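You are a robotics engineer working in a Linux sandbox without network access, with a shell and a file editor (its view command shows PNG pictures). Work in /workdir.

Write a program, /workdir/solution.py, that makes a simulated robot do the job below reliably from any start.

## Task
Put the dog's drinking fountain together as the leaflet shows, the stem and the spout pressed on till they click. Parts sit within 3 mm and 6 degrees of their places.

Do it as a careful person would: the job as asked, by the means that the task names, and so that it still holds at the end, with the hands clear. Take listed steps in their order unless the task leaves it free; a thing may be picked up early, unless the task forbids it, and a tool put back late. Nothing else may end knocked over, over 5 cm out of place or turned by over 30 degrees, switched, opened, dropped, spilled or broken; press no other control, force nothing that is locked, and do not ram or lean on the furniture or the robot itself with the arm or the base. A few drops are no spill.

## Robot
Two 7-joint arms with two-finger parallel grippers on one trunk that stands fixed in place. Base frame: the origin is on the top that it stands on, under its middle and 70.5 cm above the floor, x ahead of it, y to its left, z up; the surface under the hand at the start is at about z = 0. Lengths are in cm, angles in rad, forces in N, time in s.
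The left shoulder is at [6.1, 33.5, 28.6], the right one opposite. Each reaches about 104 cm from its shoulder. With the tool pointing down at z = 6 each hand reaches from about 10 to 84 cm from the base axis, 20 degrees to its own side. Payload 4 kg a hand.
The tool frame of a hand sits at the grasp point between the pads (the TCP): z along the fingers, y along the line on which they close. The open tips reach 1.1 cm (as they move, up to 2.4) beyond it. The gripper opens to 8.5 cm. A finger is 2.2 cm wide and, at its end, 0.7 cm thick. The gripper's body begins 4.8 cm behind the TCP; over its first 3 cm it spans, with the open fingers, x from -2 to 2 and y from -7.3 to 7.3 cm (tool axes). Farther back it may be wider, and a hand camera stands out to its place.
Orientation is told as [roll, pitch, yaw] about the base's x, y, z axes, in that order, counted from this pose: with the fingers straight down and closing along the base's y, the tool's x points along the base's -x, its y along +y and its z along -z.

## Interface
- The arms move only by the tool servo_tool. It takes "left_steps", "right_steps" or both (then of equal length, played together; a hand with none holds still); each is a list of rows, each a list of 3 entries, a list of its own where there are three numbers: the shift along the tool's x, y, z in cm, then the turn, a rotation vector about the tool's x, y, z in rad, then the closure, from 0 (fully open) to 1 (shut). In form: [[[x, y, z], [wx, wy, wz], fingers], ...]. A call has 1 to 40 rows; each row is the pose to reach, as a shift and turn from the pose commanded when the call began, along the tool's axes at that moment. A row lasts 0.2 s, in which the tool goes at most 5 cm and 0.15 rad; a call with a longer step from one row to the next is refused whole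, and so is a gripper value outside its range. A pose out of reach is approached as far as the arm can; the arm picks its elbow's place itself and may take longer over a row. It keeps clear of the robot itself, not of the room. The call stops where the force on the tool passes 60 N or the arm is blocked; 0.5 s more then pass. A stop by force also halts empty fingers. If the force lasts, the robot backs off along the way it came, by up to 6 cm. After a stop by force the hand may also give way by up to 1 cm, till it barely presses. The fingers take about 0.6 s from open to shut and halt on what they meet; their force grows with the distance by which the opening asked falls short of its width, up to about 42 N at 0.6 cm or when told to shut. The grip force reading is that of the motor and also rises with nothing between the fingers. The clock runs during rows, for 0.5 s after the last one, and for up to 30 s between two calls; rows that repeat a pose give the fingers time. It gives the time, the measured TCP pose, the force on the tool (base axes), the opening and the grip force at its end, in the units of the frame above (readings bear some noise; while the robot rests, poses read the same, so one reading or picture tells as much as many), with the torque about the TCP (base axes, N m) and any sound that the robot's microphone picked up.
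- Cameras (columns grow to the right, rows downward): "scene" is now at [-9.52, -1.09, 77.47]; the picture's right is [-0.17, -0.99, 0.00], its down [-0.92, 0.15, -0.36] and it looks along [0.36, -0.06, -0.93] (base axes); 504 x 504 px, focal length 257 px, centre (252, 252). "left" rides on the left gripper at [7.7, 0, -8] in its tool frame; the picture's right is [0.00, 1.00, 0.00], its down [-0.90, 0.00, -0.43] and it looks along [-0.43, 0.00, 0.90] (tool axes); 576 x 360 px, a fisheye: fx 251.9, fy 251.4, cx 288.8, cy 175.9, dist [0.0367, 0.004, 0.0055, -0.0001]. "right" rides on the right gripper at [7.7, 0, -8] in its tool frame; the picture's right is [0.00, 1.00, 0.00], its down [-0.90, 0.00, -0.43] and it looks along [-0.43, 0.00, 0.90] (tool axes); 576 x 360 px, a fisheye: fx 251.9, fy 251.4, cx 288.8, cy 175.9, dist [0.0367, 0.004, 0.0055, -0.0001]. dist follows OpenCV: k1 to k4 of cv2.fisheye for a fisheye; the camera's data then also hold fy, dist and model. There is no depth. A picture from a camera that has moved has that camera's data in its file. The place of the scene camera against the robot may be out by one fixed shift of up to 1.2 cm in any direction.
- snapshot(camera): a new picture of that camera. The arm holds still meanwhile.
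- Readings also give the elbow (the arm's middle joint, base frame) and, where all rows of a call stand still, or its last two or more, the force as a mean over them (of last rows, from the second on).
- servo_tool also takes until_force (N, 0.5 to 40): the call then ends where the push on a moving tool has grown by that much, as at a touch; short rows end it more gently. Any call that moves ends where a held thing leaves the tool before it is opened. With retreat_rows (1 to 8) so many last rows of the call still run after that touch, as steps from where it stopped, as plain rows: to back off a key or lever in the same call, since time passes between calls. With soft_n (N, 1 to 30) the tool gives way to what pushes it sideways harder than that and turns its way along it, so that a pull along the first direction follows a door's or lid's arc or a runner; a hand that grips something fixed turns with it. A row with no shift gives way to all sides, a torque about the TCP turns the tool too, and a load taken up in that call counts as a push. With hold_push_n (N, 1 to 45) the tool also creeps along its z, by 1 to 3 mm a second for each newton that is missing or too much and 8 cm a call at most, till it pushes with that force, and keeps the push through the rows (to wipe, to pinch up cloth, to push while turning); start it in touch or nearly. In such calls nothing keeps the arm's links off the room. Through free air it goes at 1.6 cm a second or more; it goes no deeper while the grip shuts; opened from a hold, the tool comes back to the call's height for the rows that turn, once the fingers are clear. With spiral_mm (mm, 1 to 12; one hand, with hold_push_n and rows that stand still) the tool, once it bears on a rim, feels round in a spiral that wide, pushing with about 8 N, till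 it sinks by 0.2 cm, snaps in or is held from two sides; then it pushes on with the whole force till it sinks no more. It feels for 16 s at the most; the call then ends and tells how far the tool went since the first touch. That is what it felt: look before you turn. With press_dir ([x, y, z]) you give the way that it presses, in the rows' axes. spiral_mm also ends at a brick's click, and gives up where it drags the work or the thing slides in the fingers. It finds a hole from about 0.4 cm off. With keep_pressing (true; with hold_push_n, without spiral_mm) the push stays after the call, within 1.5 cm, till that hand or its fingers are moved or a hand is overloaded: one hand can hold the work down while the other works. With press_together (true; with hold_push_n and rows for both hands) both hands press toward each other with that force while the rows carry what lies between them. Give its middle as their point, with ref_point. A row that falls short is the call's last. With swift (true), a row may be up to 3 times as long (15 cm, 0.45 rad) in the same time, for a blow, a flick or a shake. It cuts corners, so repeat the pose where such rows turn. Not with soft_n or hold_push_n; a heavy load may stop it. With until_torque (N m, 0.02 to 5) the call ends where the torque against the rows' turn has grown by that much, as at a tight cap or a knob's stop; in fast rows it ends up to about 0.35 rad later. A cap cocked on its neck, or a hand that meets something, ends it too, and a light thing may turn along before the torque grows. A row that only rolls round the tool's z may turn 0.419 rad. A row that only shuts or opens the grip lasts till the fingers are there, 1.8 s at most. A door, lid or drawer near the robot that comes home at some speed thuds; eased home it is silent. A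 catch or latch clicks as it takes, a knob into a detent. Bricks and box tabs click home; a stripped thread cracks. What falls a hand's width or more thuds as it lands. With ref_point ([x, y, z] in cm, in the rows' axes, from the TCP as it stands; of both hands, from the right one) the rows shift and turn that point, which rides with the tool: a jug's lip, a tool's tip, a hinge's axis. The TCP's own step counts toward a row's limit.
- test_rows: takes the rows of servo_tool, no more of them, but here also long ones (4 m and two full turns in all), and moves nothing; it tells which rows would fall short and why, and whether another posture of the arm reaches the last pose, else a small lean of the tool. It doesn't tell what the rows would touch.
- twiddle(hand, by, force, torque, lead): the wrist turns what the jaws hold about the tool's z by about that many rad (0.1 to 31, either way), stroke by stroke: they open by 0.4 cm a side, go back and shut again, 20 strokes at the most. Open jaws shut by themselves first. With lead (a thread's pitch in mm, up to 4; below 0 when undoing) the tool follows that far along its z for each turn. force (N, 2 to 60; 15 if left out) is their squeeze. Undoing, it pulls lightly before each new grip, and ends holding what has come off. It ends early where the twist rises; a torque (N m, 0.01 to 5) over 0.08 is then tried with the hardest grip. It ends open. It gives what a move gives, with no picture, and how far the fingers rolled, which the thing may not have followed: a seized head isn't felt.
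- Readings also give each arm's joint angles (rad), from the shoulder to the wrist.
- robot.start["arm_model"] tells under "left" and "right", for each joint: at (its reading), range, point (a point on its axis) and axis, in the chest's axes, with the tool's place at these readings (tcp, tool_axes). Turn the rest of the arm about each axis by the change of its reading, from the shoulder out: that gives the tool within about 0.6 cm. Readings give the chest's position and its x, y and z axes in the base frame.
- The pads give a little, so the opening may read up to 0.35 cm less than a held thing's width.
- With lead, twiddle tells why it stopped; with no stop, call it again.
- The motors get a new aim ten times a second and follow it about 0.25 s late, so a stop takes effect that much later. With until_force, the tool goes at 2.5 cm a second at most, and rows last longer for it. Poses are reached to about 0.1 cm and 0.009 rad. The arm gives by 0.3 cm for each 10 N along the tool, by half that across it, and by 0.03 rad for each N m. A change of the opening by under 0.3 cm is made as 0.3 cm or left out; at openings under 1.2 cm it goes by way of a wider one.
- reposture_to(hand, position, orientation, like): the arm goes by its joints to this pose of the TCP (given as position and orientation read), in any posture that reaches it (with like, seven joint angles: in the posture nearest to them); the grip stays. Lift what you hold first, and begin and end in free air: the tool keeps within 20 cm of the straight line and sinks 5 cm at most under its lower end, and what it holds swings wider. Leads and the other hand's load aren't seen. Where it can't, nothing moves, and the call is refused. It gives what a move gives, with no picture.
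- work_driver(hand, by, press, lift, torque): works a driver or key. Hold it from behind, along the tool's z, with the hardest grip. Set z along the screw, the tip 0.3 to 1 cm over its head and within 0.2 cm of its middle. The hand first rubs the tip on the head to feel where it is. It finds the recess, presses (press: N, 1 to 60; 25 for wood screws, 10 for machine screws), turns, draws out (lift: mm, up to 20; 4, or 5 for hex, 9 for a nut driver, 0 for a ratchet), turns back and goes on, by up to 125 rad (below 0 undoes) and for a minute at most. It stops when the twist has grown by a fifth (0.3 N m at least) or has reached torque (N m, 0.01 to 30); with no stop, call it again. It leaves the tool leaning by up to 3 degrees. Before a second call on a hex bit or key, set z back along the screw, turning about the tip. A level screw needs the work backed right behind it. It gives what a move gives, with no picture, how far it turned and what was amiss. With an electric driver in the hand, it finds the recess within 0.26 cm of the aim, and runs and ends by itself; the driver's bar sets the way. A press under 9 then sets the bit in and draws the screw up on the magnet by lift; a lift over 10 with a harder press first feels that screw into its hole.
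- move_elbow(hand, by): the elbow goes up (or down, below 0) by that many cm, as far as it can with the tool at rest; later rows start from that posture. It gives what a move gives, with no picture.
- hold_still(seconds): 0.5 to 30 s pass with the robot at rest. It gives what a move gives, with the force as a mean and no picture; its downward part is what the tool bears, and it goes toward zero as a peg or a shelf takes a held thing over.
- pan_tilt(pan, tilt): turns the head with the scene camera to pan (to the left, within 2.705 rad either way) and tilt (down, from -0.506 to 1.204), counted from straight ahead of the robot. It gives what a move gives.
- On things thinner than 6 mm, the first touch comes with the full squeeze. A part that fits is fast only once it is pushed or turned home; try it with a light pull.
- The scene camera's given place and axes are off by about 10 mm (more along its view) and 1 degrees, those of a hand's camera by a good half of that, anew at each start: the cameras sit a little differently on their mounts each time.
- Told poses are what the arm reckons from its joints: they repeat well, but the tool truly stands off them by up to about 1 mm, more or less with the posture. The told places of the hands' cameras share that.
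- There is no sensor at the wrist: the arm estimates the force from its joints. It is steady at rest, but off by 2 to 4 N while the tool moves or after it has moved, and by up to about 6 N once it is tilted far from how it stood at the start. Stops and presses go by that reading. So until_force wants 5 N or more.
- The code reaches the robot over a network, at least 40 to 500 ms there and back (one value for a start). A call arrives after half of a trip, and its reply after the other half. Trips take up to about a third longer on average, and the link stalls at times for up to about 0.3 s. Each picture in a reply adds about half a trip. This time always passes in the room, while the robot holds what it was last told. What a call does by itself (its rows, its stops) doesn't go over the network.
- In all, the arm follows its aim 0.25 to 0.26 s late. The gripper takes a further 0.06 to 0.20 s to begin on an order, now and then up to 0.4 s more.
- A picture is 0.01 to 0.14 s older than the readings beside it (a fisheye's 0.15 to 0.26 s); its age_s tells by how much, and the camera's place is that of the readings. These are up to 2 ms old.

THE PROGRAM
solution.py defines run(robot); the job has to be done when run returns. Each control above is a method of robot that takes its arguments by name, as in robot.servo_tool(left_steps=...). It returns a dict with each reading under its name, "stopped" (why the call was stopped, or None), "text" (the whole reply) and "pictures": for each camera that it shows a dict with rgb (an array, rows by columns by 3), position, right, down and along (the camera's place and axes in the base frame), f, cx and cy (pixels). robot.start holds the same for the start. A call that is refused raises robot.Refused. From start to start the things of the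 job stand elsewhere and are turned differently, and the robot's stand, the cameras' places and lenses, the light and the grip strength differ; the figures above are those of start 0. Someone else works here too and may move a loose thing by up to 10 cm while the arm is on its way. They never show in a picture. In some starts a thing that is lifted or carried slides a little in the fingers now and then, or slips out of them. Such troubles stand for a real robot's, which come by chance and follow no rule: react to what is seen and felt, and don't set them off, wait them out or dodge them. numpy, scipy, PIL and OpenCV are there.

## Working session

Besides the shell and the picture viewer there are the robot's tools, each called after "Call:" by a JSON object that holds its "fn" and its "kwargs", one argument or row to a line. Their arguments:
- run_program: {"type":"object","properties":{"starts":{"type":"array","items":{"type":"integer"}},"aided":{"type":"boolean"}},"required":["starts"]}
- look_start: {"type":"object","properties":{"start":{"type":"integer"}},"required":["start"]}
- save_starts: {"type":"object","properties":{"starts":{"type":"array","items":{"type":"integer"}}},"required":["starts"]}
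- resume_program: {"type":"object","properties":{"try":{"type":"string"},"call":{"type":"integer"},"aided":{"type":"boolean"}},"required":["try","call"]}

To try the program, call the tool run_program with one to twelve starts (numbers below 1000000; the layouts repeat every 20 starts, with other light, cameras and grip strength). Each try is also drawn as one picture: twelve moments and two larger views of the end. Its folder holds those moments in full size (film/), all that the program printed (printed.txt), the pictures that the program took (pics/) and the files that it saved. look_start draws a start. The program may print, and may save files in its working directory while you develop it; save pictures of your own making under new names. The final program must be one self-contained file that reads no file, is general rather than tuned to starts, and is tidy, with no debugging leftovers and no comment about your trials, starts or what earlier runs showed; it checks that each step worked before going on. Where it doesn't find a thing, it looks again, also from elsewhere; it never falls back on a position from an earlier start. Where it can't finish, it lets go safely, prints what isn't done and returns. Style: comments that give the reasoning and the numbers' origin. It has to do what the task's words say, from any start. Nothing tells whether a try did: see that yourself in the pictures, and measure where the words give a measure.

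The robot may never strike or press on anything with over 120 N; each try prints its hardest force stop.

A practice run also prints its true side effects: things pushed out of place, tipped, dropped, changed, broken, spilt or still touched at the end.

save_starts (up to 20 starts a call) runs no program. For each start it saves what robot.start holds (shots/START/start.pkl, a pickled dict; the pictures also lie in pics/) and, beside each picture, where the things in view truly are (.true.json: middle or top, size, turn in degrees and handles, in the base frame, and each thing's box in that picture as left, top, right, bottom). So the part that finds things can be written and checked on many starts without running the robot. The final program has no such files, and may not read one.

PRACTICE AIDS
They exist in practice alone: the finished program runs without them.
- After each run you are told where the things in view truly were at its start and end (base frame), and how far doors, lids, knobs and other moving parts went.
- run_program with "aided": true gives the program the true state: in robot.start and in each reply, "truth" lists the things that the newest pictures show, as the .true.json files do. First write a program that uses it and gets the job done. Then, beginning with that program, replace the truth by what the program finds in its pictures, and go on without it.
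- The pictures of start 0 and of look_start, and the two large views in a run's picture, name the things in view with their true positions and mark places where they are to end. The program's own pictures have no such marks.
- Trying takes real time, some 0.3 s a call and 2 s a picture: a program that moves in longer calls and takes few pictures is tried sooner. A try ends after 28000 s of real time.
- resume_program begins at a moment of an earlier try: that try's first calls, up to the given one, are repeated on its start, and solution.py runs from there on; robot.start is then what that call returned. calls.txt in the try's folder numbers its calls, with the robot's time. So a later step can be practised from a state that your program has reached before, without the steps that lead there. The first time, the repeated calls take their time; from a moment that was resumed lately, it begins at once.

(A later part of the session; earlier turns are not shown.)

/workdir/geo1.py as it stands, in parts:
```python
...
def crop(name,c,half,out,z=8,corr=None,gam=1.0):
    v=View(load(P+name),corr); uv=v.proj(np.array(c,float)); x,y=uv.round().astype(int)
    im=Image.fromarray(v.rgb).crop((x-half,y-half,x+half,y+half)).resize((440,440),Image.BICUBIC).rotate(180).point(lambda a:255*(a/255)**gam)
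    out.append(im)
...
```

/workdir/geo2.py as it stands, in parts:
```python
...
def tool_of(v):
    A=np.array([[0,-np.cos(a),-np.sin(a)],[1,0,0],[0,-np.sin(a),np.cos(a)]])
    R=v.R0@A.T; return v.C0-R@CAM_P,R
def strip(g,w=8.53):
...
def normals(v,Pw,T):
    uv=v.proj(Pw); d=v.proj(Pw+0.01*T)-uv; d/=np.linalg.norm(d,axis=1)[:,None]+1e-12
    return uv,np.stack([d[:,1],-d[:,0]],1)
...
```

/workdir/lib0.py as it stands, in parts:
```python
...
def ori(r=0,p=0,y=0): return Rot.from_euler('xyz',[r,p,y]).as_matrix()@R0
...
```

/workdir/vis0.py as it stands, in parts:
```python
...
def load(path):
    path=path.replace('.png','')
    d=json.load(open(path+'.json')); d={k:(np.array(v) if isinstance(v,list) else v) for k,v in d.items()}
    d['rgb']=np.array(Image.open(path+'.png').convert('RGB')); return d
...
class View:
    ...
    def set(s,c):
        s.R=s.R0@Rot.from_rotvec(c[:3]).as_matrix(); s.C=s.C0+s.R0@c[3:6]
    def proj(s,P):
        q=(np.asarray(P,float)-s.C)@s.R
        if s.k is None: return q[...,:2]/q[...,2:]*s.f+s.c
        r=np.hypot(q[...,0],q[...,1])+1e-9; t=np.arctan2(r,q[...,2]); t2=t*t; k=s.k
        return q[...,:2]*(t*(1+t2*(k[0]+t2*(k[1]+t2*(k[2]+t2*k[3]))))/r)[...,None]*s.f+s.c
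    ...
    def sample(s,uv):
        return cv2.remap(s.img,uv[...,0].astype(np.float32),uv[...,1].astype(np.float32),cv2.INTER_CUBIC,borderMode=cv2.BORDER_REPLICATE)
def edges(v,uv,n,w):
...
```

```bash
cd /workdir; cat lib0.py > solution.py; cat >> solution.py <<'EOF'
A=np.arcsin(0.431)
CA=np.array([[0,-np.cos(A),-np.sin(A)],[1,0,0],[0,-np.sin(A),np.cos(A)]])
class B2:
    def __init__(s,robot):
        s.r=robot; s.last=robot.start
        s.cmd={h:(np.array(s.last[h+'_position'],float),ori(*s.last[h+'_orientation'])) for h in ('left','right')}
        s.g={'left':0,'right':0}
    def move(s,h,p,R,g=None,hold=0):
        if g is not None: s.g[h]=g
        p0,Ra=s.cmd[h]; p=np.array(p,float)
        d=Ra.T@(p-p0); w=Rot.from_matrix(Ra.T@R).as_rotvec()
        n=max(1,int(np.ceil(max(np.linalg.norm(d)/4,np.linalg.norm(w)/0.14))))
        rows=[[list(d*(i+1)/n),list(w*(i+1)/n),s.g[h]] for i in range(n)]; rows+=[rows[-1]]*hold
        s.last=s.r.servo_tool(**{h+'_steps':rows}); s.cmd[h]=(p,R); s.rep(h,'move')
    def rep(s,h,tag):
        L=s.last; p,R=s.cmd[h]
        print(tag,L['time'],h,np.round(p,1),'err',np.round(L[h+'_position']-p,2),np.round(Rot.from_matrix(ori(*L[h+'_orientation'])@R.T).as_rotvec(),3),'F',L[h+'_force'],L[h+'_width'],L['stopped'],'short' if 'short' in L['text'] else '')
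    def still(s,h): s.last=s.r.hold_still(seconds=0.5); s.rep(h,'  still')
    def snap(s,h):
        c=s.r.snapshot(camera=h)['pictures'][h]; Rc=np.column_stack([c['right'],c['down'],c['along']])@CA.T; p,R=s.cmd[h]
        print('    cam err',np.round(c['position']-Rc@[7.7,0,-8]-p,2),np.round(Rot.from_matrix(Rc@R.T).as_rotvec(),4))
def run(robot):
    b=B2(robot)
    h='left'
    for p,R in (([33,18,26],ori()),([33,20,18],ori(0,0.2,0)),([30,18,18],ori(0,0.2,-0.8)),([27,14,18],ori(0,0.1,-1.5)),([30,-7,16],ori(0,0.,-1.5)),([33,-7,16],ori(0,0.2,0))):
        b.move(h,p,R); b.snap(h); b.still(h); b.snap(h); b.still(h)
    for d in ([0.05,0,0],[0.1,0,0],[0.15,0,0],[0.15,0.1,0],[0.15,0.1,-0.1],[0.15,0.1,-3]):
        b.move(h,np.add(p,d),R,hold=1); b.snap(h)
    for g in (0.25,0.45,0.6,0.75,1.0,0):
        b.move(h,np.add(p,d),R,g=g,hold=4); b.snap(h)
    b.move(h,[33,20,26],ori())
    h='right'
    for p,R in (([33,-30,26],ori()),([35,-35,14],ori(0,0.2,0)),([33,-30,14],ori(0,0.2,0.8)),([30,-28,14],ori(0,0.1,1.5)),([30,-7,16],ori(0,0.,1.5)),([33,-7,16],ori(0,0.2,0)),([26,8,14],ori(0,-0.6,1.5))):
        b.move(h,p,R,hold=2); b.snap(h)
EOF
```

```text
(no output)
```

Call:
{"fn": "run_program", "kwargs": {
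  "starts": [0]
}}

```text
start 0: the program ran to its end; ended at 81 s after 69 calls; force stops 0; side effects: none; picture: runs/004_start0/film.png
truly, at the start (base frame, cm): fountain basin middle [28.1, -7.3, 3.5], turned -78.0 degrees; fountain pump middle [23.7, 22.6, 2.7], turned -80.0 degrees; foam sleeve middle [22.1, 32.0, 1.6], turned -80.0 degrees; filter holder middle [32.3, 30.2, 1.9], turned -80.0 degrees; drinking dish middle [29.1, -44.3, 1.7], turned -97.0 degrees; carbon filter middle [26.3, -29.4, 1.5], turned -97.0 degrees; carbon filter middle [35.3, -30.5, 1.5], turned -97.0 degrees; riser stem middle [25.1, 14.7, 4.7], turned -80.0 degrees; fountain spout middle [35.0, 16.0, 2.0], turned -80.0 degrees; fountain leaflet middle [54.0, 18.0, 13.3], turned -90.0 degrees; pump tray middle [28.3, 25.4, 1.2], turned -80.0 degrees; filter tray middle [29.7, -39.4, 0.6], turned -97.0 degrees; coffee dripper middle [50.7, -67.8, 15.9], turned 170.0 degrees; coffee pad middle [40.0, -62.5, 1.8], turned 0.0 degrees; coffee pad middle [40.0, -62.5, 0.6], turned 0.0 degrees
truly, at the end (base frame, cm): fountain basin middle [28.1, -7.3, 3.5], turned -78.0 degrees; fountain pump middle [23.7, 22.6, 2.7], turned -80.0 degrees; foam sleeve middle [22.1, 32.0, 1.6], turned -80.0 degrees; filter holder middle [32.3, 30.2, 1.9], turned -80.0 degrees; drinking dish middle [29.1, -44.3, 1.7], turned -97.0 degrees; carbon filter middle [26.3, -29.4, 1.5], turned -97.0 degrees; carbon filter middle [35.3, -30.5, 1.5], turned -97.0 degrees; riser stem middle [25.1, 14.7, 4.7], turned -80.0 degrees; fountain spout middle [35.0, 16.0, 2.0], turned -80.0 degrees; pump tray middle [28.3, 25.4, 1.2], turned -80.0 degrees; fountain leaflet middle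 [54.0, 18.0, 13.3], turned -90.0 degrees
 None 
    cam err [ 0.01  0.06 -0.04] [ 0.001  -0.0009 -0.0032]
move 42.4 left [33.2 -6.9 13. ] err [-0.07  0.01 -0.06] [-0.    -0.001 -0.004] F [0.0, -0.5, 0.7] 8.53 None 
    cam err [-0.02  0.04 -0.08] [ 0.0007 -0.0009 -0.0031]
move 45.0 left [33.2 -6.9 13. ] err [-0.07  0.   -0.03] [-0.    -0.001 -0.004] F [0.1, -0.2, 0.5] 6.43 None 
    cam err [-0.02  0.05 -0.08] [ 0.0007 -0.0009 -0.0031]
move 47.3 left [33.2 -6.9 13. ] err [-0.07  0.   -0.03] [-0.    -0.001 -0.004] F [0.2, -0.1, 0.4] 4.72 None 
    cam err [-0.02  0.05 -0.08] [ 0.0007 -0.0009 -0.0032]
move 49.9 left [33.2 -6.9 13. ] err [-0.07  0.   -0.03] [-0.    -0.001 -0.004] F [0.0, -0.3, 0.5] 3.44 None 
    cam err [-0.02  0.05 -0.08] [ 0.0007 -0.0009 -0.0031]
move 52.2 left [33.2 -6.9 13. ] err [-0.07  0.   -0.03] [-0.    -0.001 -0.004] F [0.2, -0.2, 0.4] 2.12 None 
    cam err [-0.02  0.05 -0.08] [ 0.0007 -0.0009 -0.0032]
move 54.6 left [33.2 -6.9 13. ] err [-0.07  0.   -0.03] [-0.    -0.001 -0.004] F [0.2, -0.2, 0.4] 0.0 None 
    cam err [-0.02  0.05 -0.08] [ 0.0007 -0.0009 -0.0031]
move 57.4 left [33.2 -6.9 13. ] err [-0.07  0.   -0.03] [-0.    -0.001 -0.004] F [0.2, -0.1, 0.3] 8.53 None 
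    cam err [-0.02  0.05 -0.08] [ 0.0007 -0.0009 -0.0031]
move 60.3 left [33. 20. 26.] err [-0.03  0.01 -0.04] [-0.    -0.002 -0.003] F [-0.5, -0.9, -0.4] 8.53 None 
move 62.3 right [ 33. -30.  26.] err [-0.03 -0.04 -0.01] [ 0.    -0.002  0.   ] F [-0.3, -0.2, -0.8] 8.53 None 
    cam err [ 0.06 -0.12  0.02] [ 0.0019 -0.0022  0.0003]
move 64.6 right [ 35. -35.  14.] err [ 0.01 -0.01 -0.05] [ 0.002 -0.003 -0.002] F [-0.5, 1.0, -1.7] 8.53 None 
    cam err [ 0.07 -0.11 -0.03] [ 0.0021 -0.0041 -0.0021]
move 67.4 right [ 33. -30.  14.] err [0.03 0.05 0.  ] [-0.001 -0.005 -0.003] F [-1.2, -0.7, 0.2] 8.53 None 
    cam err [ 0.1 -0.1 -0. ] [-0.     -0.0041 -0.0024]
move 70.1 right [ 30. -28.  14.] err [0.02 0.01 0.04] [ 0.002  0.002 -0.004] F [0.2, -0.1, 0.1] 8.53 None 
    cam err [ 0.1  -0.08  0.06] [ 0.0024 -0.0002 -0.0041]
move 73.0 right [30. -7. 16.] err [0.   0.06 0.  ] [-0.    -0.002  0.003] F [0.6, -1.0, -1.3] 8.53 None 
    cam err [ 0.06 -0.07  0.02] [ 0.0013 -0.0021  0.0027]
move 76.9 right [33. -7. 16.] err [0.03 0.07 0.02] [-0.004 -0.003 -0.004] F [-1.1, -0.4, -1.2] 8.53 None 
    cam err [ 0.09 -0.06  0.05] [-0.0019 -0.0027 -0.0039]
move 80.8 right [26.  8. 14.] err [-0.03  0.02  0.01] [ 0.002 -0.    -0.003] F [1.8, -0.3, 0.9] 8.53 None 
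    cam err [ 0.02 -0.09  0.03] [ 0.0029 -0.0015 -0.0019]
```

```bash
cd /workdir; cat runs/004_start0/printed.txt | cut -c1-150
```

```text
move 1.6 left [33. 18. 26.] err [-0.03  0.    0.  ] [ 0.     0.    -0.002] F [-0.3, -1.1, 0.6] 8.53 None 
    cam err [ 0.05  0.01 -0.07] [ 0.0005  0.0004 -0.0022]
  still 3.3 left [33. 18. 26.] err [-0.02  0.   -0.01] [ 0.     0.002 -0.002] F [-0.2, -1.0, 0.4] 8.53 None 
    cam err [ 0.05  0.02 -0.07] [ 0.0007  0.0009 -0.0019]
  still 5.0 left [33. 18. 26.] err [-0.02  0.   -0.01] [ 0.     0.002 -0.002] F [-0.1, -1.0, 0.5] 8.53 None 
move 6.4 left [33. 20. 18.] err [-0.03 -0.02 -0.01] [-0.    -0.001 -0.003] F [-0.7, -0.7, 1.2] 8.53 None 
    cam err [-0.    0.08 -0.09] [ 0.0002  0.0011 -0.0016]
  still 8.0 left [33. 20. 18.] err [-0.02  0.02 -0.01] [ 0.     0.001 -0.002] F [-0.1, -1.1, -0.2] 8.53 None 
    cam err [-0.01  0.08 -0.07] [ 0.0004 -0.0002 -0.0016]
  still 9.7 left [33. 20. 18.] err [-0.03  0.02 -0.01] [ 0.     0.001 -0.002] F [0.0, -1.2, 0.0] 8.53 None 
move 11.7 left [30. 18. 18.] err [0.   0.   0.01] [ 0.001 -0.002 -0.003] F [-0.4, -1.2, -0.3] 8.53 None 
    cam err [ 0.06  0.07 -0.07] [ 0.0022 -0.0016 -0.0012]
  still 13.3 left [30. 18. 18.] err [-0.01  0.01  0.01] [ 0.001 -0.002 -0.001] F [-0.2, -1.2, -0.4] 8.53 None 
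    cam err [ 0.07  0.06 -0.06] [ 0.002  -0.0016 -0.0002]
  still 15.0 left [30. 18. 18.] err [-0.01  0.01  0.01] [ 0.001 -0.002 -0.001] F [-0.2, -1.2, -0.5] 8.53 None 
move 17.0 left [27. 14. 18.] err [-0.01 -0.06  0.06] [-0.004 -0.004  0.001] F [0.1, -0.8, 0.3] 8.53 None 
    cam err [ 0.02  0.01 -0.06] [-0.0016 -0.0032  0.0023]
  still 18.6 left [27. 14. 18.] err [-0.01 -0.03  0.05] [-0.002 -0.001  0.002] F [0.2, -0.8, 0.1] 8.53 None 
    cam err [ 0.03  0.01 -0.05] [-0.0014 -0.0031  0.0035]
  still 20.2 left [27. 14. 18.] err [-0.01 -0.04  0.05] [-0.002 -0.001  0.002] F [0.2, -0.9, 0.2] 8.53 None 
move 23.0 left [30. -7. 16.] err [ 0.02 -0.01  0.09] [-0.002 -0.002 -0.001] F [-0.7, -1.0, -0.5] 8.53 None 
    cam err [0.04 0.05 0.01] [ 0.0005 -0.0024  0.0001]
  still 24.6 left [30. -7. 16.] err [0.01 0.   0.08] [-0.002 -0.002 -0.001] F [-0.9, -0.9, -0.6] 8.53 None 
    cam err [ 0.04  0.06 -0.  ] [ 0.0007 -0.0022  0.    ]
  still 26.3 left [30. -7. 16.] err [0.01 0.   0.08] [-0.002 -0.002 -0.001] F [-0.7, -0.9, -0.6] 8.53 None 
move 30.0 left [33. -7. 16.] err [0.   0.05 0.03] [-0.    -0.001 -0.004] F [0.1, 0.3, 0.4] 8.53 None 
    cam err [ 0.06  0.07 -0.04] [ 0.0009 -0.0009 -0.0034]
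  still 31.8 left [33. -7. 16.] err [0.   0.04 0.03] [-0.    -0.001 -0.004] F [0.1, 0.3, 0.4] 8.53 None 
    cam err [ 0.06  0.07 -0.04] [ 0.0009 -0.001  -0.0033]
  still 33.5 left [33. -7. 16.] err [0.   0.04 0.03] [-0.    -0.001 -0.004] F [0.2, 0.3, 0.6] 8.53 None 
move 34.6 left [33. -7. 16.] err [-0.05  0.04  0.03] [-0.    -0.001 -0.004] F [0.3, 0.2, 0.3] 8.53 None 
    cam err [ 0.01  0.07 -0.04] [ 0.0009 -0.001  -0.0034]
move 36.2 left [33.1 -7.  16. ] err [0.   0.04 0.04] [-0.    -0.001 -0.004] F [0.1, -0.5, -0.1] 8.53 None 
    cam err [ 0.03  0.07 -0.04] [ 0.0014 -0.0009 -0.0031]
move 37.7 left [33.2 -7.  16. ] err [-0.05  0.04  0.04] [-0.    -0.001 -0.004] F [0.2, -0.4, -0.1] 8.53 None 
    cam err [-0.02  0.07 -0.03] [ 0.0013 -0.001  -0.0031]
move 39.3 left [33.2 -6.9 16. ] err [-0.02  0.03  0.03] [-0.    -0.001 -0.004] F [0.1, -1.2, 0.5] 8.53 None 
    cam err [ 0.02  0.08 -0.04] [ 0.0011 -0.0012 -0.0032]
move 40.9 left [33.2 -6.9 15.9] err [-0.05  0.02  0.04] [-0.    -0.001 -0.004] F [0.5, -0.5, 1.0] 8.53 None 
    cam err [ 0.01  0.06 -0.04] [ 0.001  -0.0009 -0.0032]
move 42.4 left [33.2 -6.9 13. ] err [-0.07  0.01 -0.06] [-0.    -0.001 -0.004] F [0.0, -0.5, 0.7] 8.53 None 
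    cam err [-0.02  0.04 -0.08] [ 0.0007 -0.0009 -0.0031]
move 45.0 left [33.2 -6.9 13. ] err [-0.07  0.   -0.03] [-0.    -0.001 -0.004] F [0.1, -0.2, 0.5] 6.43 None 
    cam err [-0.02  0.05 -0.08] [ 0.0007 -0.0009 -0.0031]
move 47.3 left [33.2 -6.9 13. ] err [-0.07  0.   -0.03] [-0.    -0.001 -0.004] F [0.2, -0.1, 0.4] 4.72 None 
    cam err [-0.02  0.05 -0.08] [ 0.0007 -0.0009 -0.0032]
move 49.9 left [33.2 -6.9 13. ] err [-0.07  0.   -0.03] [-0.    -0.001 -0.004] F [0.0, -0.3, 0.5] 3.44 None 
    cam err [-0.02  0.05 -0.08] [ 0.0007 -0.0009 -0.0031]
move 52.2 left [33.2 -6.9 13. ] err [-0.07  0.   -0.03] [-0.    -0.001 -0.004] F [0.2, -0.2, 0.4] 2.12 None 
    cam err [-0.02  0.05 -0.08] [ 0.0007 -0.0009 -0.0032]
move 54.6 left [33.2 -6.9 13. ] err [-0.07  0.   -0.03] [-0.    -0.001 -0.004] F [0.2, -0.2, 0.4] 0.0 None 
    cam err [-0.02  0.05 -0.08] [ 0.0007 -0.0009 -0.0031]
move 57.4 left [33.2 -6.9 13. ] err [-0.07  0.   -0.03] [-0.    -0.001 -0.004] F [0.2, -0.1, 0.3] 8.53 None 
    cam err [-0.02  0.05 -0.08] [ 0.0007 -0.0009 -0.0031]
move 60.3 left [33. 20. 26.] err [-0.03  0.01 -0.04] [-0.    -0.002 -0.003] F [-0.5, -0.9, -0.4] 8.53 None 
move 62.3 right [ 33. -30.  26.] err [-0.03 -0.04 -0.01] [ 0.    -0.002  0.   ] F [-0.3, -0.2, -0.8] 8.53 None 
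    cam err [ 0.06 -0.12  0.02] [ 0.0019 -0.0022  0.0003]
move 64.6 right [ 35. -35.  14.] err [ 0.01 -0.01 -0.05] [ 0.002 -0.003 -0.002] F [-0.5, 1.0, -1.7] 8.53 None 
    cam err [ 0.07 -0.11 -0.03] [ 0.0021 -0.0041 -0.0021]
move 67.4 right [ 33. -30.  14.] err [0.03 0.05 0.  ] [-0.001 -0.005 -0.003] F [-1.2, -0.7, 0.2] 8.53 None 
    cam err [ 0.1 -0.1 -0. ] [-0.     -0.0041 -0.0024]
move 70.1 right [ 30. -28.  14.] err [0.02 0.01 0.04] [ 0.002  0.002 -0.004] F [0.2, -0.1, 0.1] 8.53 None 
    cam err [ 0.1  -0.08  0.06] [ 0.0024 -0.0002 -0.0041]
move 73.0 right [30. -7. 16.] err [0.   0.06 0.  ] [-0.    -0.002  0.003] F [0.6, -1.0, -1.3] 8.53 None 
    cam err [ 0.06 -0.07  0.02] [ 0.0013 -0.0021  0.0027]
move 76.9 right [33. -7. 16.] err [0.03 0.07 0.02] [-0.004 -0.003 -0.004] F [-1.1, -0.4, -1.2] 8.53 None 
    cam err [ 0.09 -0.06  0.05] [-0.0019 -0.0027 -0.0039]
move 80.8 right [26.  8. 14.] err [-0.03  0.02  0.01] [ 0.002 -0.    -0.003] F [1.8, -0.3, 0.9] 8.53 None 
    cam err [ 0.02 -0.09  0.03] [ 0.0029 -0.0015 -0.0019]
```

```bash
cd /workdir; cat > geo3.py <<'EOF'
from geo2 import *
hand=sys.argv[1]
fs=sorted(glob.glob(f'runs/003_start0/pics/*{hand}.png'))[1:]+sorted(glob.glob(f'runs/004_start0/pics/*{hand}.png'))[1:14]
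V=[];seen=[]
for f in fs:
    v=View(load(f)); v.name=f
    if any(np.linalg.norm(v.C0-c)<0.5 for c in seen): continue
    seen.append(v.C0); V.append(v)
cen={'basin':[28.1,-7.3],'pump':[23.7,22.6],'sleeve':[22.1,32.0],'hub':[32.3,30.2],'stem':[25.1,14.7],'spout':[35,16],'cupA':[33.0,26.2],'cupB':[31.6,34.2],'f1':[26.3,-29.4],'f2':[35.3,-30.5],'dish':[29.1,-44.3]}
# part, r, z, side (0 all, 1 far half only, -1 near half only)
C=[('basin',10.05,7,0),('basin',2.55,1.0,0)]
if hand=='left': C+=[('sleeve',2.9,2.8,0),('pump',2.0,3.8,1),('pump',2.0,.4,-1),('hub',0.98,3.4,0),('hub',1.5,3.4,1),('stem',0.65,8.9,0),('spout',2.2,2.7,0),('spout',0.28,3.5,0),('cupA',2.6,1.5,1),('cupB',2.6,1.5,1),('sleeve',2.9,.4,-1),('sleeve',2.1,2.6,-1)]
else: C+=[('f1',2.1,2.6,1),('f2',2.1,2.6,1),('f1',2.1,.4,-1),('dish',7.5,1.5,0),('dish',0.98,3.0,0),('dish',6.,.7,1),('dish',1.5,3.0,1)]
names=sorted(set(c[0] for c in C))
x=np.concatenate([np.zeros(6),[1.1,0.14,0.66,1.1,-2.45],np.ravel([cen[n] for n in names]),np.ravel([c[1:3] for c in C])]); x0=x.copy()
ang=np.linspace(0,2*np.pi,60,endpoint=False); U=np.stack([np.cos(ang),np.sin(ang),0*ang],1); T=np.stack([-np.sin(ang),np.cos(ang),0*ang],1)
def pts(x,v):
    p,R=tool_of(v); S,St=strip(x[6:11]); Ps=[S@R.T+p];Ts=[St@R.T]
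    for k,c in enumerate(C):
        i=11+2*names.index(c[0]); j=11+2*len(names)+2*k
        Ps.append(U*x[j]+[x[i],x[i+1],x[j+1]]);Ts.append(T)
    return np.concatenate(Ps),np.concatenate(Ts)
nS=len(strip(x[6:11])[0]); ids=np.concatenate([np.full(nS,-1),np.repeat(np.arange(len(C)),60)])
def vis(x,v,Pw,uv):
    ok=(uv[:,0]>8)&(uv[:,0]<568)&(uv[:,1]>8)&(uv[:,1]<352)&(np.linalg.norm(uv-v.c,axis=1)<270)
    fing=(uv[:,1]>212)&(abs(uv[:,0]-290)>70)|(uv[:,1]>290)
    ok&=~fing|(ids<0)
    for k,c in enumerate(C):
        m=ids==k; d=Pw[m]-v.C; d/=np.linalg.norm(d,axis=1)[:,None]; s=(d*U).sum(1)
        if c[3]: ok[m]&=s*c[3]>0.05
        ok[m]&=-d[:,2]>0.5
        if np.linalg.norm(Pw[m].mean(0)-v.C)>32: ok[m]=False
        if c[0]=='basin' and c[1]<3 and np.hypot(*(v.C[:2]-cen['basin']))>12: ok[m]=False
    return ok
for it,w in enumerate([9,7,5,4,3,2.5,2,2]):
    M=[]
    for v in V:
        v.set(x[:6]); Pw,Tw=pts(x,v); uv,n=normals(v,Pw,Tw); o,g=edges(v,uv,n,w); ok=vis(x,v,Pw,uv)&(g>6)
        if it<2: ok&=(ids<0)|np.isin(ids,[0,2,7,8])
        M.append((ok,(uv+n*o[:,None])[ok],n[ok]))
    def res(x):
        r=[]
        for v,(ok,e,n) in zip(V,M):
            v.set(x[:6]); r.append(((v.proj(pts(x,v)[0][ok])-e)*n).sum(1)*np.where(ids[ok]<0,0.4,1))
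        pr=np.full(len(x),30. if it<3 else 0.3); pr[:6]=0.1; pr[6]=1000
        r.append((x-x0)*pr); return np.concatenate(r)
    x=least_squares(res,x,loss='cauchy',f_scale=w/4).x
r=res(x)[:-len(x)]; I=np.concatenate([ids[m[0]] for m in M])
np.set_printoptions(precision=3,suppress=True)
print('cam',x[:6]); print('strip',x[6:11],np.median(abs(r[I<0]))/0.4)
for i,n in enumerate(names): print(n,x[11+2*i:13+2*i],x[11+2*i:13+2*i]-cen[n])
for k,c in enumerate(C): j=11+2*len(names)+2*k; print(c,x[j:j+2],(I==k).sum(),np.round(np.median(abs(r[I==k])),2))
np.save(f'corr_{hand}.npy',x[:6])
EOF
python3 geo3.py left; python3 geo3.py right
```

```text
cam [-0.006 -0.003  0.009  0.245  0.052 -0.11 ]
strip [ 1.1    0.127  0.654  0.841 -2.587] 0.11168794142259304
basin [28.285 -7.352] [ 0.185 -0.052]
cupA [33.04  26.003] [ 0.04  -0.197]
cupB [31.661 34.192] [ 0.061 -0.008]
hub [32.305 30.23 ] [0.005 0.03 ]
pump [23.704 22.668] [0.004 0.068]
sleeve [22.451 32.164] [0.351 0.164]
spout [34.973 16.   ] [-0.027  0.   ]
stem [25.08  14.812] [-0.02   0.112]
('basin', 10.05, 7, 0) [9.768 6.779] 224 0.44
('basin', 2.55, 1.0, 0) [2.429 1.252] 213 0.49
('sleeve', 2.9, 2.8, 0) [2.474 2.622] 303 0.64
('pump', 2.0, 3.8, 1) [1.973 3.47 ] 321 0.25
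('pump', 2.0, 0.4, -1) [2.006 0.484] 125 0.29
('hub', 0.98, 3.4, 0) [0.976 3.243] 446 0.23
('hub', 1.5, 3.4, 1) [1.566 3.225] 234 0.21
('stem', 0.65, 8.9, 0) [0.577 8.737] 530 0.3
('spout', 2.2, 2.7, 0) [2.206 2.521] 555 0.32
('spout', 0.28, 3.5, 0) [0.266 3.331] 540 0.16
('cupA', 2.6, 1.5, 1) [2.601 1.657] 294 0.25
('cupB', 2.6, 1.5, 1) [2.464 1.335] 217 0.48
('sleeve', 2.9, 0.4, -1) [ 2.657 -0.228] 121 0.83
('sleeve', 2.1, 2.6, -1) [1.765 2.029] 78 0.63
cam [ 0.002 -0.001 -0.008 -0.214  0.213  0.116]
strip [ 1.1    0.127  0.635  0.714 -2.697] 0.07204592440051763
basin [28.169 -7.355] [ 0.069 -0.055]
dish [ 29.207 -44.414] [ 0.107 -0.114]
f1 [ 26.393 -29.471] [ 0.093 -0.071]
f2 [ 35.357 -30.532] [ 0.057 -0.032]
('basin', 10.05, 7, 0) [9.935 6.945] 147 0.17
('basin', 2.55, 1.0, 0) [2.57  1.444] 163 0.16
('f1', 2.1, 2.6, 1) [1.753 2.419] 314 0.33
('f2', 2.1, 2.6, 1) [1.746 2.584] 181 0.21
('f1', 2.1, 0.4, -1) [2.141 0.641] 126 0.17
('dish', 7.5, 1.5, 0) [7.496 1.604] 295 0.18
('dish', 0.98, 3.0, 0) [0.965 2.997] 360 0.2
('dish', 6.0, 0.7, 1) [5.947 0.685] 199 0.24
('dish', 1.5, 3.0, 1) [0.977 2.974] 199 0.17
```

```bash
cd /workdir; python3 - <<'EOF'
s=open('geo3.py').read()
a=s.index("C=[('basin'"); b=s.index("names=sorted")
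s=s[:a]+"""if hand=='left': C=[('hub',0.98,3.4,0),('stem',0.6,8.9,0),('spout',0.27,3.5,0),('spout',2.2,2.7,1),('pump',2.0,3.63,1),('hub',1.56,3.4,1)]; fix=[0,1,2]; c0=[-0.006,-0.003,0.009,0.245,0.12,-0.25]
else: C=[('dish',0.97,3.0,0),('dish',7.5,1.6,0),('dish',5.95,.7,1),('f1',2.1,2.5,1),('f2',2.1,2.5,1),('basin',2.57,1.44,0)]; fix=[0]; c0=[0.002,-0.001,-0.008,-0.214,0.213,0.116]
cen.update(dish=[29.2,-44.4],f1=[26.39,-29.47],f2=[35.36,-30.53],basin=[28.17,-7.35])
"""+s[b:]
s=s.replace("np.zeros(6),[1.1,0.14,0.66,1.1,-2.45]","c0,[1.1,0.13,0.64,0.7,-2.7]").replace("[9,7,5,4,3,2.5,2,2]","[4,3,3,2.5,2,2]").replace("        if it<2: ok&=(ids<0)|np.isin(ids,[0,2,7,8])\n","")
s=s.replace("pr[6]=1000","pr[6]=0.3; pr[[12+2*len(names)+2*k for k in fix]]=40").replace("30. if it<3","10. if it<2")
open('geo4.py','w').write(s)
EOF
python3 geo4.py left; python3 geo4.py right
```

```text
cam [-0.005 -0.003  0.009  0.283  0.071 -0.116]
strip [ 0.088  0.795  1.399  2.194 -1.756] 0.06712422817695733
hub [32.313 30.257] [0.013 0.057]
pump [23.712 22.688] [0.012 0.088]
spout [34.985 16.015] [-0.015  0.015]
stem [25.09  14.831] [-0.01   0.131]
('hub', 0.98, 3.4, 0) [0.977 3.24 ] 447 0.23
('stem', 0.6, 8.9, 0) [0.579 8.745] 530 0.3
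('spout', 0.27, 3.5, 0) [0.268 3.334] 540 0.15
('spout', 2.2, 2.7, 1) [2.173 2.608] 312 0.29
('pump', 2.0, 3.63, 1) [1.972 3.476] 319 0.23
('hub', 1.56, 3.4, 1) [1.568 3.222] 234 0.2
cam [ 0.001  0.    -0.007 -0.235  0.199  0.084]
strip [ 0.653  0.449  0.994  1.319 -2.339] 0.08935842728119325
basin [28.164 -7.344] [-0.006  0.006]
dish [ 29.202 -44.415] [ 0.002 -0.015]
f1 [ 26.413 -29.483] [ 0.023 -0.013]
f2 [ 35.368 -30.535] [ 0.008 -0.005]
('dish', 0.97, 3.0, 0) [0.966 3.003] 360 0.22
('dish', 7.5, 1.6, 0) [7.499 1.618] 294 0.19
('dish', 5.95, 0.7, 1) [5.954 0.689] 198 0.24
('f1', 2.1, 2.5, 1) [2.125 2.298] 258 0.25
('f2', 2.1, 2.5, 1) [1.749 2.586] 181 0.18
('basin', 2.57, 1.44, 0) [2.574 1.426] 163 0.17
```

```bash
cd /workdir; cat > geo5.py <<'EOF'
from geo2 import *
fs=sorted(glob.glob('runs/004_start0/pics/*left.png'))
fs=fs[-7:]; corr=np.load('corr_left.npy')
np.set_printoptions(precision=3,suppress=True)
for f,w in zip(fs,[8.53,6.43,4.72,3.44,2.12,0.0,8.53]):
    v=View(load(f),corr); p,R=tool_of(v)
    dz=np.sqrt(5.7**2-(w/2-0.55)**2)-np.sqrt(5.7**2-(4.265-0.55)**2)
    x=np.array([0.13,0.65,0.84+dz,-2.59+dz,0.0])
    def P(x):
        S,T=strip([1.1,*x[:4]],w); S[:,1]+=x[4]; return S@R.T+p,T@R.T
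    for ww in (7,4,3,2,2):
        uv,n=normals(v,*P(x)); o,g=edges(v,uv,n,ww); e=uv+n*o[:,None]; ok=g>6
        x=least_squares(lambda x:((v.proj(P(x)[0])-e)*n).sum(1)[ok],x,loss='cauchy',f_scale=ww/4).x
    print(w,x,dz)
ims=[Image.open(f).crop((130,150,450,360)) for f in fs[:6]]
W=Image.new('RGB',(960,420))
for k,i in enumerate(ims): W.paste(i,((k%3)*320,(k//3)*210))
W.save('v/a.png')
EOF
python3 geo5.py
```

```text
8.53 [ 0.12   0.645  0.822 -2.607  0.039] 0.0
6.43 [ 0.126  0.654  1.498 -1.912  0.036] 0.7155767013155012
4.72 [ 0.137  0.661  1.862 -1.55   0.036] 1.081936852380375
3.44 [ 0.132  0.658  2.032 -1.382  0.034] 1.2555772795579818
2.12 [ 0.145  0.672  2.122 -1.292  0.034] 1.3540867794076537
0.0 [ 0.067  0.573  2.118 -1.307  0.044] 1.3503512747151047
8.53 [ 0.121  0.648  0.826 -2.607  0.039] 0.0
```

View /workdir/v/a.png

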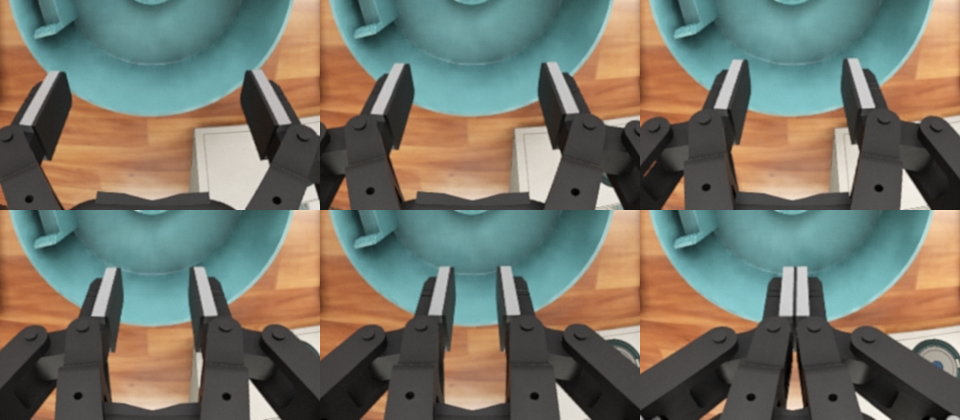

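```bash
cd /workdir; cat > geo6.py <<'EOF'
from geo2 import *
def views(hand):
    fs=sorted(glob.glob(f'runs/003_start0/pics/*{hand}.png'))[1:]+sorted(glob.glob(f'runs/004_start0/pics/*{hand}.png'))[1:14]
    V=[];seen=[]
    for f in fs:
        v=View(load(f),np.load(f'corr_{hand}.npy')); v.name=f
        if hand=='left': v.C=v.C+[0,0,0.16]
        if any(np.linalg.norm(v.C0-c)<0.5 for c in seen): continue
        seen.append(v.C0); V.append(v)
    return V
def scan(V,c,rr,zz,side):
    out=[]
    for v in V:
        P0=np.array([*c,np.mean(zz)]); d=P0-v.C; u=v.proj(P0)
        if np.linalg.norm(d)>27 or not(40<u[0]<536 and 20<u[1]<215) or -d[2]/np.linalg.norm(d)<0.45: continue
        if abs(c[1]+7.3)<0.5 and np.hypot(*d[:2])>14: continue
        a=np.arctan2(d[1],d[0])+(0 if side>0 else np.pi)+np.linspace(-1.45,1.45,30)
        r,z,a=np.meshgrid(rr,zz,a); Pw=np.stack([c[0]+r*np.cos(a),c[1]+r*np.sin(a),z],-1).reshape(-1,3); T=np.stack([-np.sin(a),np.cos(a),0*a],-1).reshape(-1,3)
        uv,n=normals(v,Pw,T); uv=uv.reshape(-1,30,2); n=n.reshape(-1,30,2)
        g=np.linalg.norm(v.sample(uv+0.5*n)-v.sample(uv-0.5*n),axis=-1)
        out.append(np.log(g+3).mean(1).reshape(len(zz),len(rr)))
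    S=np.mean(out,0); mx=(ndi.maximum_filter(S,9)==S)&(S>np.percentile(S,80))
    L=sorted([(-S[i,j],rr[j],zz[i]) for i,j in zip(*np.nonzero(mx))])[:6]
    return len(out),' '.join('(r%.2f z%.2f %.0f)'%(r,z,np.exp(-s)-3) for s,r,z in L)
if __name__=='__main__':
  VL=views('left');VR=views('right')
  for n,V,c,r0,r1,z0,z1 in [('pump',VL,[23.71,22.69],0.3,2.3,0.2,5.3),('sleeve',VL,[22.09,32.03],1.8,3.2,0.2,3.2),('stem',VL,[25.09,14.83],0.4,1.4,8,9.3),('stemfoot',VL,[25.09,14.83],0.6,1.5,0.1,1.8),('hub',VL,[32.31,30.26],0.8,1.9,0.2,3.8),('cup',VL,[33.04,26.13],1.9,2.9,0.2,2.3),('spout',VL,[34.985,16.015],1,2.5,0.2,3.6),
     ('filter',VR,[35.37,-30.535],0.2,2.4,0.2,3),('dish',VR,[29.2,-44.415],0.8,2,0.2,3.4),('dishrim',VR,[29.2,-44.415],5.5,8,0.2,2.4),('seat',VR,[28.165,-7.345],1.8,2.9,0,1.9),('rim',VR,[28.165,-7.345],9.3,10.4,6.4,7.5),('floor',VR,[28.165,-7.345],8,10,-0.2,1.5)]:
    for side in (1,-1): print(n,'far ' if side>0 else 'near',*scan(V,c,np.arange(r0,r1,0.025),np.arange(z0,z1,0.04),side))
EOF
python3 geo6.py
```

```text
pump far  8 (r2.00 z3.60 36) (r0.50 z5.28 7) (r0.55 z4.92 6) (r0.68 z3.48 5) (r0.68 z3.80 5) (r0.30 z0.20 4)
pump near 8 (r2.00 z3.00 22) (r2.00 z3.68 19) (r2.03 z0.68 19) (r2.03 z1.56 15) (r2.03 z1.96 13) (r0.53 z4.80 12)
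sleeve far  5 (r2.10 z2.64 51) (r2.87 z2.80 29) (r3.10 z1.88 19) (r3.17 z1.32 18)
sleeve near 5 (r2.07 z2.64 60) (r2.85 z2.72 35) (r2.25 z1.28 14) (r2.72 z0.20 14) (r3.15 z1.08 13) (r2.45 z1.84 13)
stem far  8 (r0.60 z8.88 77) (r0.93 z8.80 73)
stem near 8 (r0.58 z8.88 103)
stemfoot far  8 (r1.15 z1.22 12) (r1.20 z0.78 11) (r1.48 z0.34 9)
stemfoot near 8 (r1.23 z1.30 42) (r1.18 z0.54 38)
hub far  4 (r1.00 z3.32 91) (r1.58 z3.36 47) (r1.68 z2.48 30) (r1.88 z0.56 21) (r1.15 z1.24 20) (r1.85 z1.04 19)
hub near 4 (r0.98 z3.36 120) (r1.58 z3.36 47) (r1.80 z1.04 30) (r1.73 z1.76 27) (r1.70 z2.08 24) (r1.20 z0.20 19)
cup far  6 (r2.60 z1.72 42) (r2.20 z1.48 37)
cup near 6 (r2.62 z1.72 37) (r2.60 z0.44 24) (r2.20 z1.40 23) (r2.57 z2.24 23) (r2.15 z0.60 21)
spout far  5 (r2.15 z2.84 27) (r2.40 z1.56 10)
spout near 5 (r2.17 z2.64 29) (r2.25 z2.04 20) (r1.57 z0.60 9) (r1.90 z1.00 9) (r2.42 z0.92 9)
filter far  5 (r0.32 z2.68 74) (r0.50 z2.72 68) (r1.12 z2.72 67) (r1.37 z2.44 67) (r1.30 z2.72 67) (r0.55 z2.52 67)
filter near 5 (r1.35 z2.68 79) (r1.17 z2.72 74) (r0.95 z2.68 74) (r1.75 z2.68 74) (r1.57 z2.72 73) (r0.38 z2.72 72)
dish far  6 (r0.98 z2.96 139) (r1.70 z2.44 16) (r1.68 z1.56 16) (r1.83 z1.12 15) (r1.08 z1.64 14) (r1.65 z2.88 14)
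dish near 6 (r0.95 z2.96 134) (r1.60 z2.96 33) (r1.65 z0.80 19) (r1.05 z1.56 14) (r1.05 z1.76 14)
dishrim far  6 (r7.55 z1.52 67) (r5.98 z0.64 24)
dishrim near 6 (r7.50 z1.60 89) (r5.95 z0.72 31)
seat far  3 (r2.60 z1.36 47) (r2.12 z1.16 42) (r2.77 z0.00 31) (r2.22 z0.24 28) (r2.72 z0.52 28) (r2.47 z0.36 27)
seat near 3 (r2.57 z1.40 46) (r2.27 z1.32 33) (r2.32 z0.12 30)
rim far  3 (r10.03 z6.88 45)
rim near 3 (r9.95 z6.96 21) (r9.58 z7.08 19)
floor far  3 (r8.58 z0.56 9)
floor near 3 (r8.35 z0.36 8) (r8.23 z0.96 8) (r8.45 z-0.08 8) (r8.70 z-0.12 6)
```

```bash
cd /workdir; cat > lib1.py <<'EOF'
import numpy as np
from scipy.spatial.transform import Rotation as Rot
np.set_printoptions(precision=2,suppress=True)
R0=np.diag([-1.,1,-1])
def ori(r=0,p=0,y=0): return Rot.from_euler('xyz',[r,p,y]).as_matrix()@R0
def tip(w): return 1.1+0.96*(np.sqrt(5.7**2-(w/2-0.55)**2)-4.32)
class B:
    def __init__(s,robot):
        s.r=robot; s.last=robot.start; s.T={}; s.eat(robot.start)
        s.cmd={h:(np.array(s.last[h+'_position'],float),ori(*s.last[h+'_orientation'])) for h in ('left','right')}
        s.g={h:max(0,1-s.last[h+'_width']/8.53) for h in ('left','right')}
    def eat(s,r):
        T={}
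        for t in r.get('truth') or []: T.setdefault(t['name'],[]).append(t)
        s.T.update(T)
    def move(s,h,p,R=None,w=None,hold=0,step=4,tag='',**kw):
        if w is not None: s.g[h]=float(np.clip(1-w/8.53,0,1))
        p0,Ra=s.cmd[h]; p=np.array(p0 if p is None else p,float); R=Ra if R is None else R
        d=Ra.T@(p-p0); w=Rot.from_matrix(Ra.T@R).as_rotvec()
        n=max(1,int(np.ceil(max(np.linalg.norm(d)/step,np.linalg.norm(w)/0.14))))
        rows=[[list(d*(i+1)/n),list(w*(i+1)/n),s.g[h]] for i in range(n)]; rows+=[rows[-1]]*hold
        L=s.last=s.r.servo_tool(**{h+'_steps':rows},**kw); s.cmd[h]=(p,R)
        ex=[l for l in L['text'].split('\n') if not l.startswith(('left_','right_','time','chest','head')) and 'joints allow' not in l]
        if tag or ex or L['stopped']: print(tag,L['time'],h[0],np.round(p,1),'err',L[h+'_position']-p,'F',L[h+'_force'],'w',L[h+'_width'],L[h+'_grip_force'],L['stopped'] or '',ex or '')
        if L['stopped'] or 'hold_push_n' in kw or 'out of reach' in L['text']: s.cmd[h]=(np.array(L[h+'_position'],float),ori(*L[h+'_orientation']))
        return L
    def snap(s,h,*names):
        s.eat(s.r.snapshot(camera=h))
        for n in names:
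            for t in s.T[n]: print('   ',n,t['centre'],t.get('size'),'yaw',t.get('yaw'),'tilt',t.get('tilt'),t.get('foot_top_z'))
SH={'left':np.array([6.1,33.5,28.6]),'right':np.array([6.1,-33.5,28.6])}
def lean(h,c,z,yaw):
    for t in np.arange(0,0.8,0.02):
        if np.linalg.norm(np.array([*c,z])-ori(0,t,yaw)[:,2]*32.5-SH[h])>26: return t
def pick(b,h,name,c,zg,width,yaw,squeeze=None,d=0.8,t=None):
    t=lean(h,c,zg,yaw) if t is None else t; R=ori(0,t,yaw); off=-R[:,2]*(tip(width)-d)
    p=np.array([*c,zg])+off; print('==',name,'lean',t)
    b.move(h,[*p[:2],17],R,w=min(8.53,width+3)); b.move(h,p+[0,0,6]); b.snap(h)
    b.move(h,p,step=2); b.snap(h)
    b.move(h,None,w=0 if squeeze is None else width-squeeze,hold=2,tag='grip'); b.snap(h,name)
    b.move(h,[*p[:2],19],step=3,tag='lift'); b.snap(h,name)
    return t,zg-0.4,tip(width)-d
def place(b,h,name,c,foot,touch,width,yaw,G,force=6,**kw):
    t,up,back=G; R=ori(0,t,yaw); p=np.array([*c,foot+up])-R[:,2]*back
    b.move(h,[*p[:2],max(19,p[2]+touch-foot+1.5)],R); b.snap(h)
    b.move(h,p+[0,0,touch-foot+1]); b.snap(h,name)
    b.move(h,p-[0,0,0.6],step=0.4,until_force=force,tag='down'); b.snap(h,name)
def leave(b,h,name,width):
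    b.move(h,None,w=width+1.6,hold=2,tag='open'); b.move(h,[*b.cmd[h][0][:2],20]); b.snap(h,name,'fountain basin')
EOF
cat lib1.py > solution.py; cat >> solution.py <<'EOF'
def run(robot):
    b=B(robot); xy=lambda n,i=0: np.array(b.T[n][i]['centre'][:2])
    h='left'; b.move(h,[34,15,28],ori())
    n='fountain pump'; G=pick(b,h,n,xy(n),3.0,4.0,-0.3); place(b,h,n,xy('fountain basin'),0.4,1.4,4.0,-0.3,G); leave(b,h,n,4.0)
    n='foam sleeve'; G=pick(b,h,n,xy(n),2.0,5.8,0,squeeze=0.35); place(b,h,n,xy('fountain pump'),1.4,5.0,5.8,-0.3,G); leave(b,h,n,5.8)
    n='riser stem'; G=pick(b,h,n,xy(n),4.2,1.85,-0.5,t=0); place(b,h,n,xy('fountain pump'),3.6,5.0,1.85,-0.5,G)
    for f in (10,20,30,40):
        L=b.move(h,None,hold=7,hold_push_n=f,tag='push%d'%f); b.snap(h,n)
        if 'click' in L['text']: break
    leave(b,h,n,1.85)
    n='filter holder'; yw=np.radians(b.T[n][0]['yaw']); yb=np.radians(b.T['fountain basin'][0]['yaw'])
    G=pick(b,h,n,xy(n),2.5,3.15,yw); place(b,h,n,xy('riser stem'),4.6,12.2,3.15,yb,G); leave(b,h,n,3.15)
EOF
```

```text
(no output)
```

Call:
{"fn": "run_program", "kwargs": {
  "starts": [0],
  "aided": true
}}

```text
start 0: the program ran to its end; ended at 100 s after 81 calls; force stops 0; side effects: none; picture: runs/005_start0/film.png
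truly, at the start (base frame, cm): fountain basin middle [28.1, -7.3, 3.5], turned -78.0 degrees; fountain pump middle [23.7, 22.6, 2.7], turned -80.0 degrees; foam sleeve middle [22.1, 32.0, 1.6], turned -80.0 degrees; filter holder middle [32.3, 30.2, 1.9], turned -80.0 degrees; drinking dish middle [29.1, -44.3, 1.7], turned -97.0 degrees; carbon filter middle [26.3, -29.4, 1.5], turned -97.0 degrees; carbon filter middle [35.3, -30.5, 1.5], turned -97.0 degrees; riser stem middle [25.1, 14.7, 4.7], turned -80.0 degrees; fountain spout middle [35.0, 16.0, 2.0], turned -80.0 degrees; fountain leaflet middle [54.0, 18.0, 13.3], turned -90.0 degrees; pump tray middle [28.3, 25.4, 1.2], turned -80.0 degrees; filter tray middle [29.7, -39.4, 0.6], turned -97.0 degrees; coffee dripper middle [50.7, -67.8, 15.9], turned 170.0 degrees; coffee pad middle [40.0, -62.5, 1.8], turned 0.0 degrees; coffee pad middle [40.0, -62.5, 0.6], turned 0.0 degrees
truly, at the end (base frame, cm): fountain basin middle [28.1, -7.3, 3.5], turned -78.0 degrees; fountain pump middle [28.1, -7.4, 3.1], turned -79.0 degrees; foam sleeve middle [28.1, -7.3, 2.8], turned -98.0 degrees; filter holder middle [27.4, 26.6, 1.9], turned -82.0 degrees; drinking dish middle [29.1, -44.3, 1.7], turned -97.0 degrees; carbon filter middle [26.3, -29.4, 1.5], turned -97.0 degrees; carbon filter middle [35.3, -30.5, 1.5], turned -97.0 degrees; riser stem middle [28.1, -7.4, 8.5], turned -80.0 degrees; fountain spout middle [36.7, 16.2, 2.0], turned -81.0 degrees; filter tray middle [29.7, -39.4, 0.6], turned -97.0 degrees; fountain leaflet middle [54.0, 18.0, 13.3], turned -90.0 degrees; pump tray middle [29.5, 25.6, 1.2], turned -80.0 degrees; coffee dripper middle [50.7, -67.8, 15.9], turned 170.0 degrees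; coffee pad middle [40.0, -62.5, 1.8], turned 0.0 degrees; coffee pad middle [40.0, -62.5, 0.6], turned 0.0 degrees
l changed by as much as was asked; the commanded pose now lies on the row's line, as far along as the tool got"]
    riser stem [28.0, -7.2, 8.6] [2.3, 2.3, 8.5] yaw -80.0 tilt 0 [4.3, 12.8]
push10 64.1 l [28.2 -7.3  9.7] err [ 0.03 -0.05 -0.02] F [0.5, 0.0, 10.6] w 1.8 41.5  
    riser stem [28.0, -7.3, 8.6] [2.3, 2.3, 8.5] yaw -80.0 tilt 0 [4.3, 12.8]
push20 66.9 l [28.2 -7.4  9.7] err [ 0.01 -0.06 -0.1 ] F [-0.6, 2.7, 20.4] w 1.8 41.4  ['heard: snap']
    riser stem [28.0, -7.3, 8.5] [2.3, 2.3, 8.5] yaw -80.0 tilt 0 [4.2, 12.7]
push30 69.7 l [28.2 -7.4  9.6] err [ 0.04 -0.06 -0.02] F [-1.7, 4.5, 30.1] w 1.8 41.9  
    riser stem [28.1, -7.4, 8.5] [2.3, 2.3, 8.5] yaw -80.0 tilt 0 [4.2, 12.7]
push40 72.5 l [28.2 -7.5  9.5] err [ 0.04 -0.04 -0.01] F [-2.0, 6.9, 40.4] w 1.8 41.6  
    riser stem [28.1, -7.4, 8.5] [2.3, 2.3, 8.5] yaw -80.0 tilt 0 [4.2, 12.7]
open 75.6 l [28.3 -7.5  9.5] err [0.   0.02 0.03] F [-0.1, -0.3, 0.2] w 3.44 0.2  
    riser stem [28.1, -7.4, 8.5] [2.3, 2.3, 8.5] yaw -80.0 tilt 0 [4.2, 12.7]
    fountain basin [28.1, -7.3, 3.5] [20.1, 20.1, 7.0] yaw -78.0 tilt 0 [0.0, 7.0]
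== filter holder lean 0.0
grip 86.0 l [32.3 30.2  4. ] err [-0.16  0.21 -1.25] F [-0.3, -0.6, 19.7] w 0.0 32.1  
    filter holder [27.4, 26.6, 1.9] [17.2, 5.2, 3.0] yaw -82.0 tilt 0 [0.4, 3.4]
lift 87.6 l [32.3 30.2 19. ] err [ -0.2    0.16 -10.04] F [0.0, 0.7, 0.3] w 0.0 33.4 stopped in row 3 (left hand): the held thing left the tool; the commanded pose is now the measured one ['stopped in row 3 (left hand): the held thing left the tool; the commanded pose is now the measured one']
    filter holder [27.4, 26.6, 1.9] [17.2, 5.2, 3.0] yaw -82.0 tilt 0 [0.4, 3.4]
    filter holder [27.4, 26.6, 1.9] [17.2, 5.2, 3.0] yaw -82.0 tilt 0 [0.4, 3.4]
down 96.1 l [28.1 -7.4  7.6] err [-0.06  0.    7.46] F [-0.1, 0.4, 0.6] w 0.0 31.7 stopped in row 6 (left hand): the force on the tool changed by as much as was asked; the commanded pose now lies on the row's line, as far along as the tool got ["stopped in row 6 (left hand): the force on the tool changed by as much as was asked; the commanded pose now lies on the row's line, as far along as the tool got"]
    filter holder [27.4, 26.6, 1.9] [17.2, 5.2, 3.0] yaw -82.0 tilt 0 [0.4, 3.4]
open 98.2 l [28.  -7.4 15.1] err [0.   0.   0.02] F [0.3, -0.2, 0.5] w 4.76 0.0  
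    filter holder [27.4, 26.6, 1.9] [17.2, 5.2, 3.0] yaw -82.0 tilt 0 [0.4, 3.4]
    fountain basin [28.1, -7.3, 3.5] [20.1, 20.1, 7.0] yaw -78.0 tilt 0 [0.0, 7.0]
```

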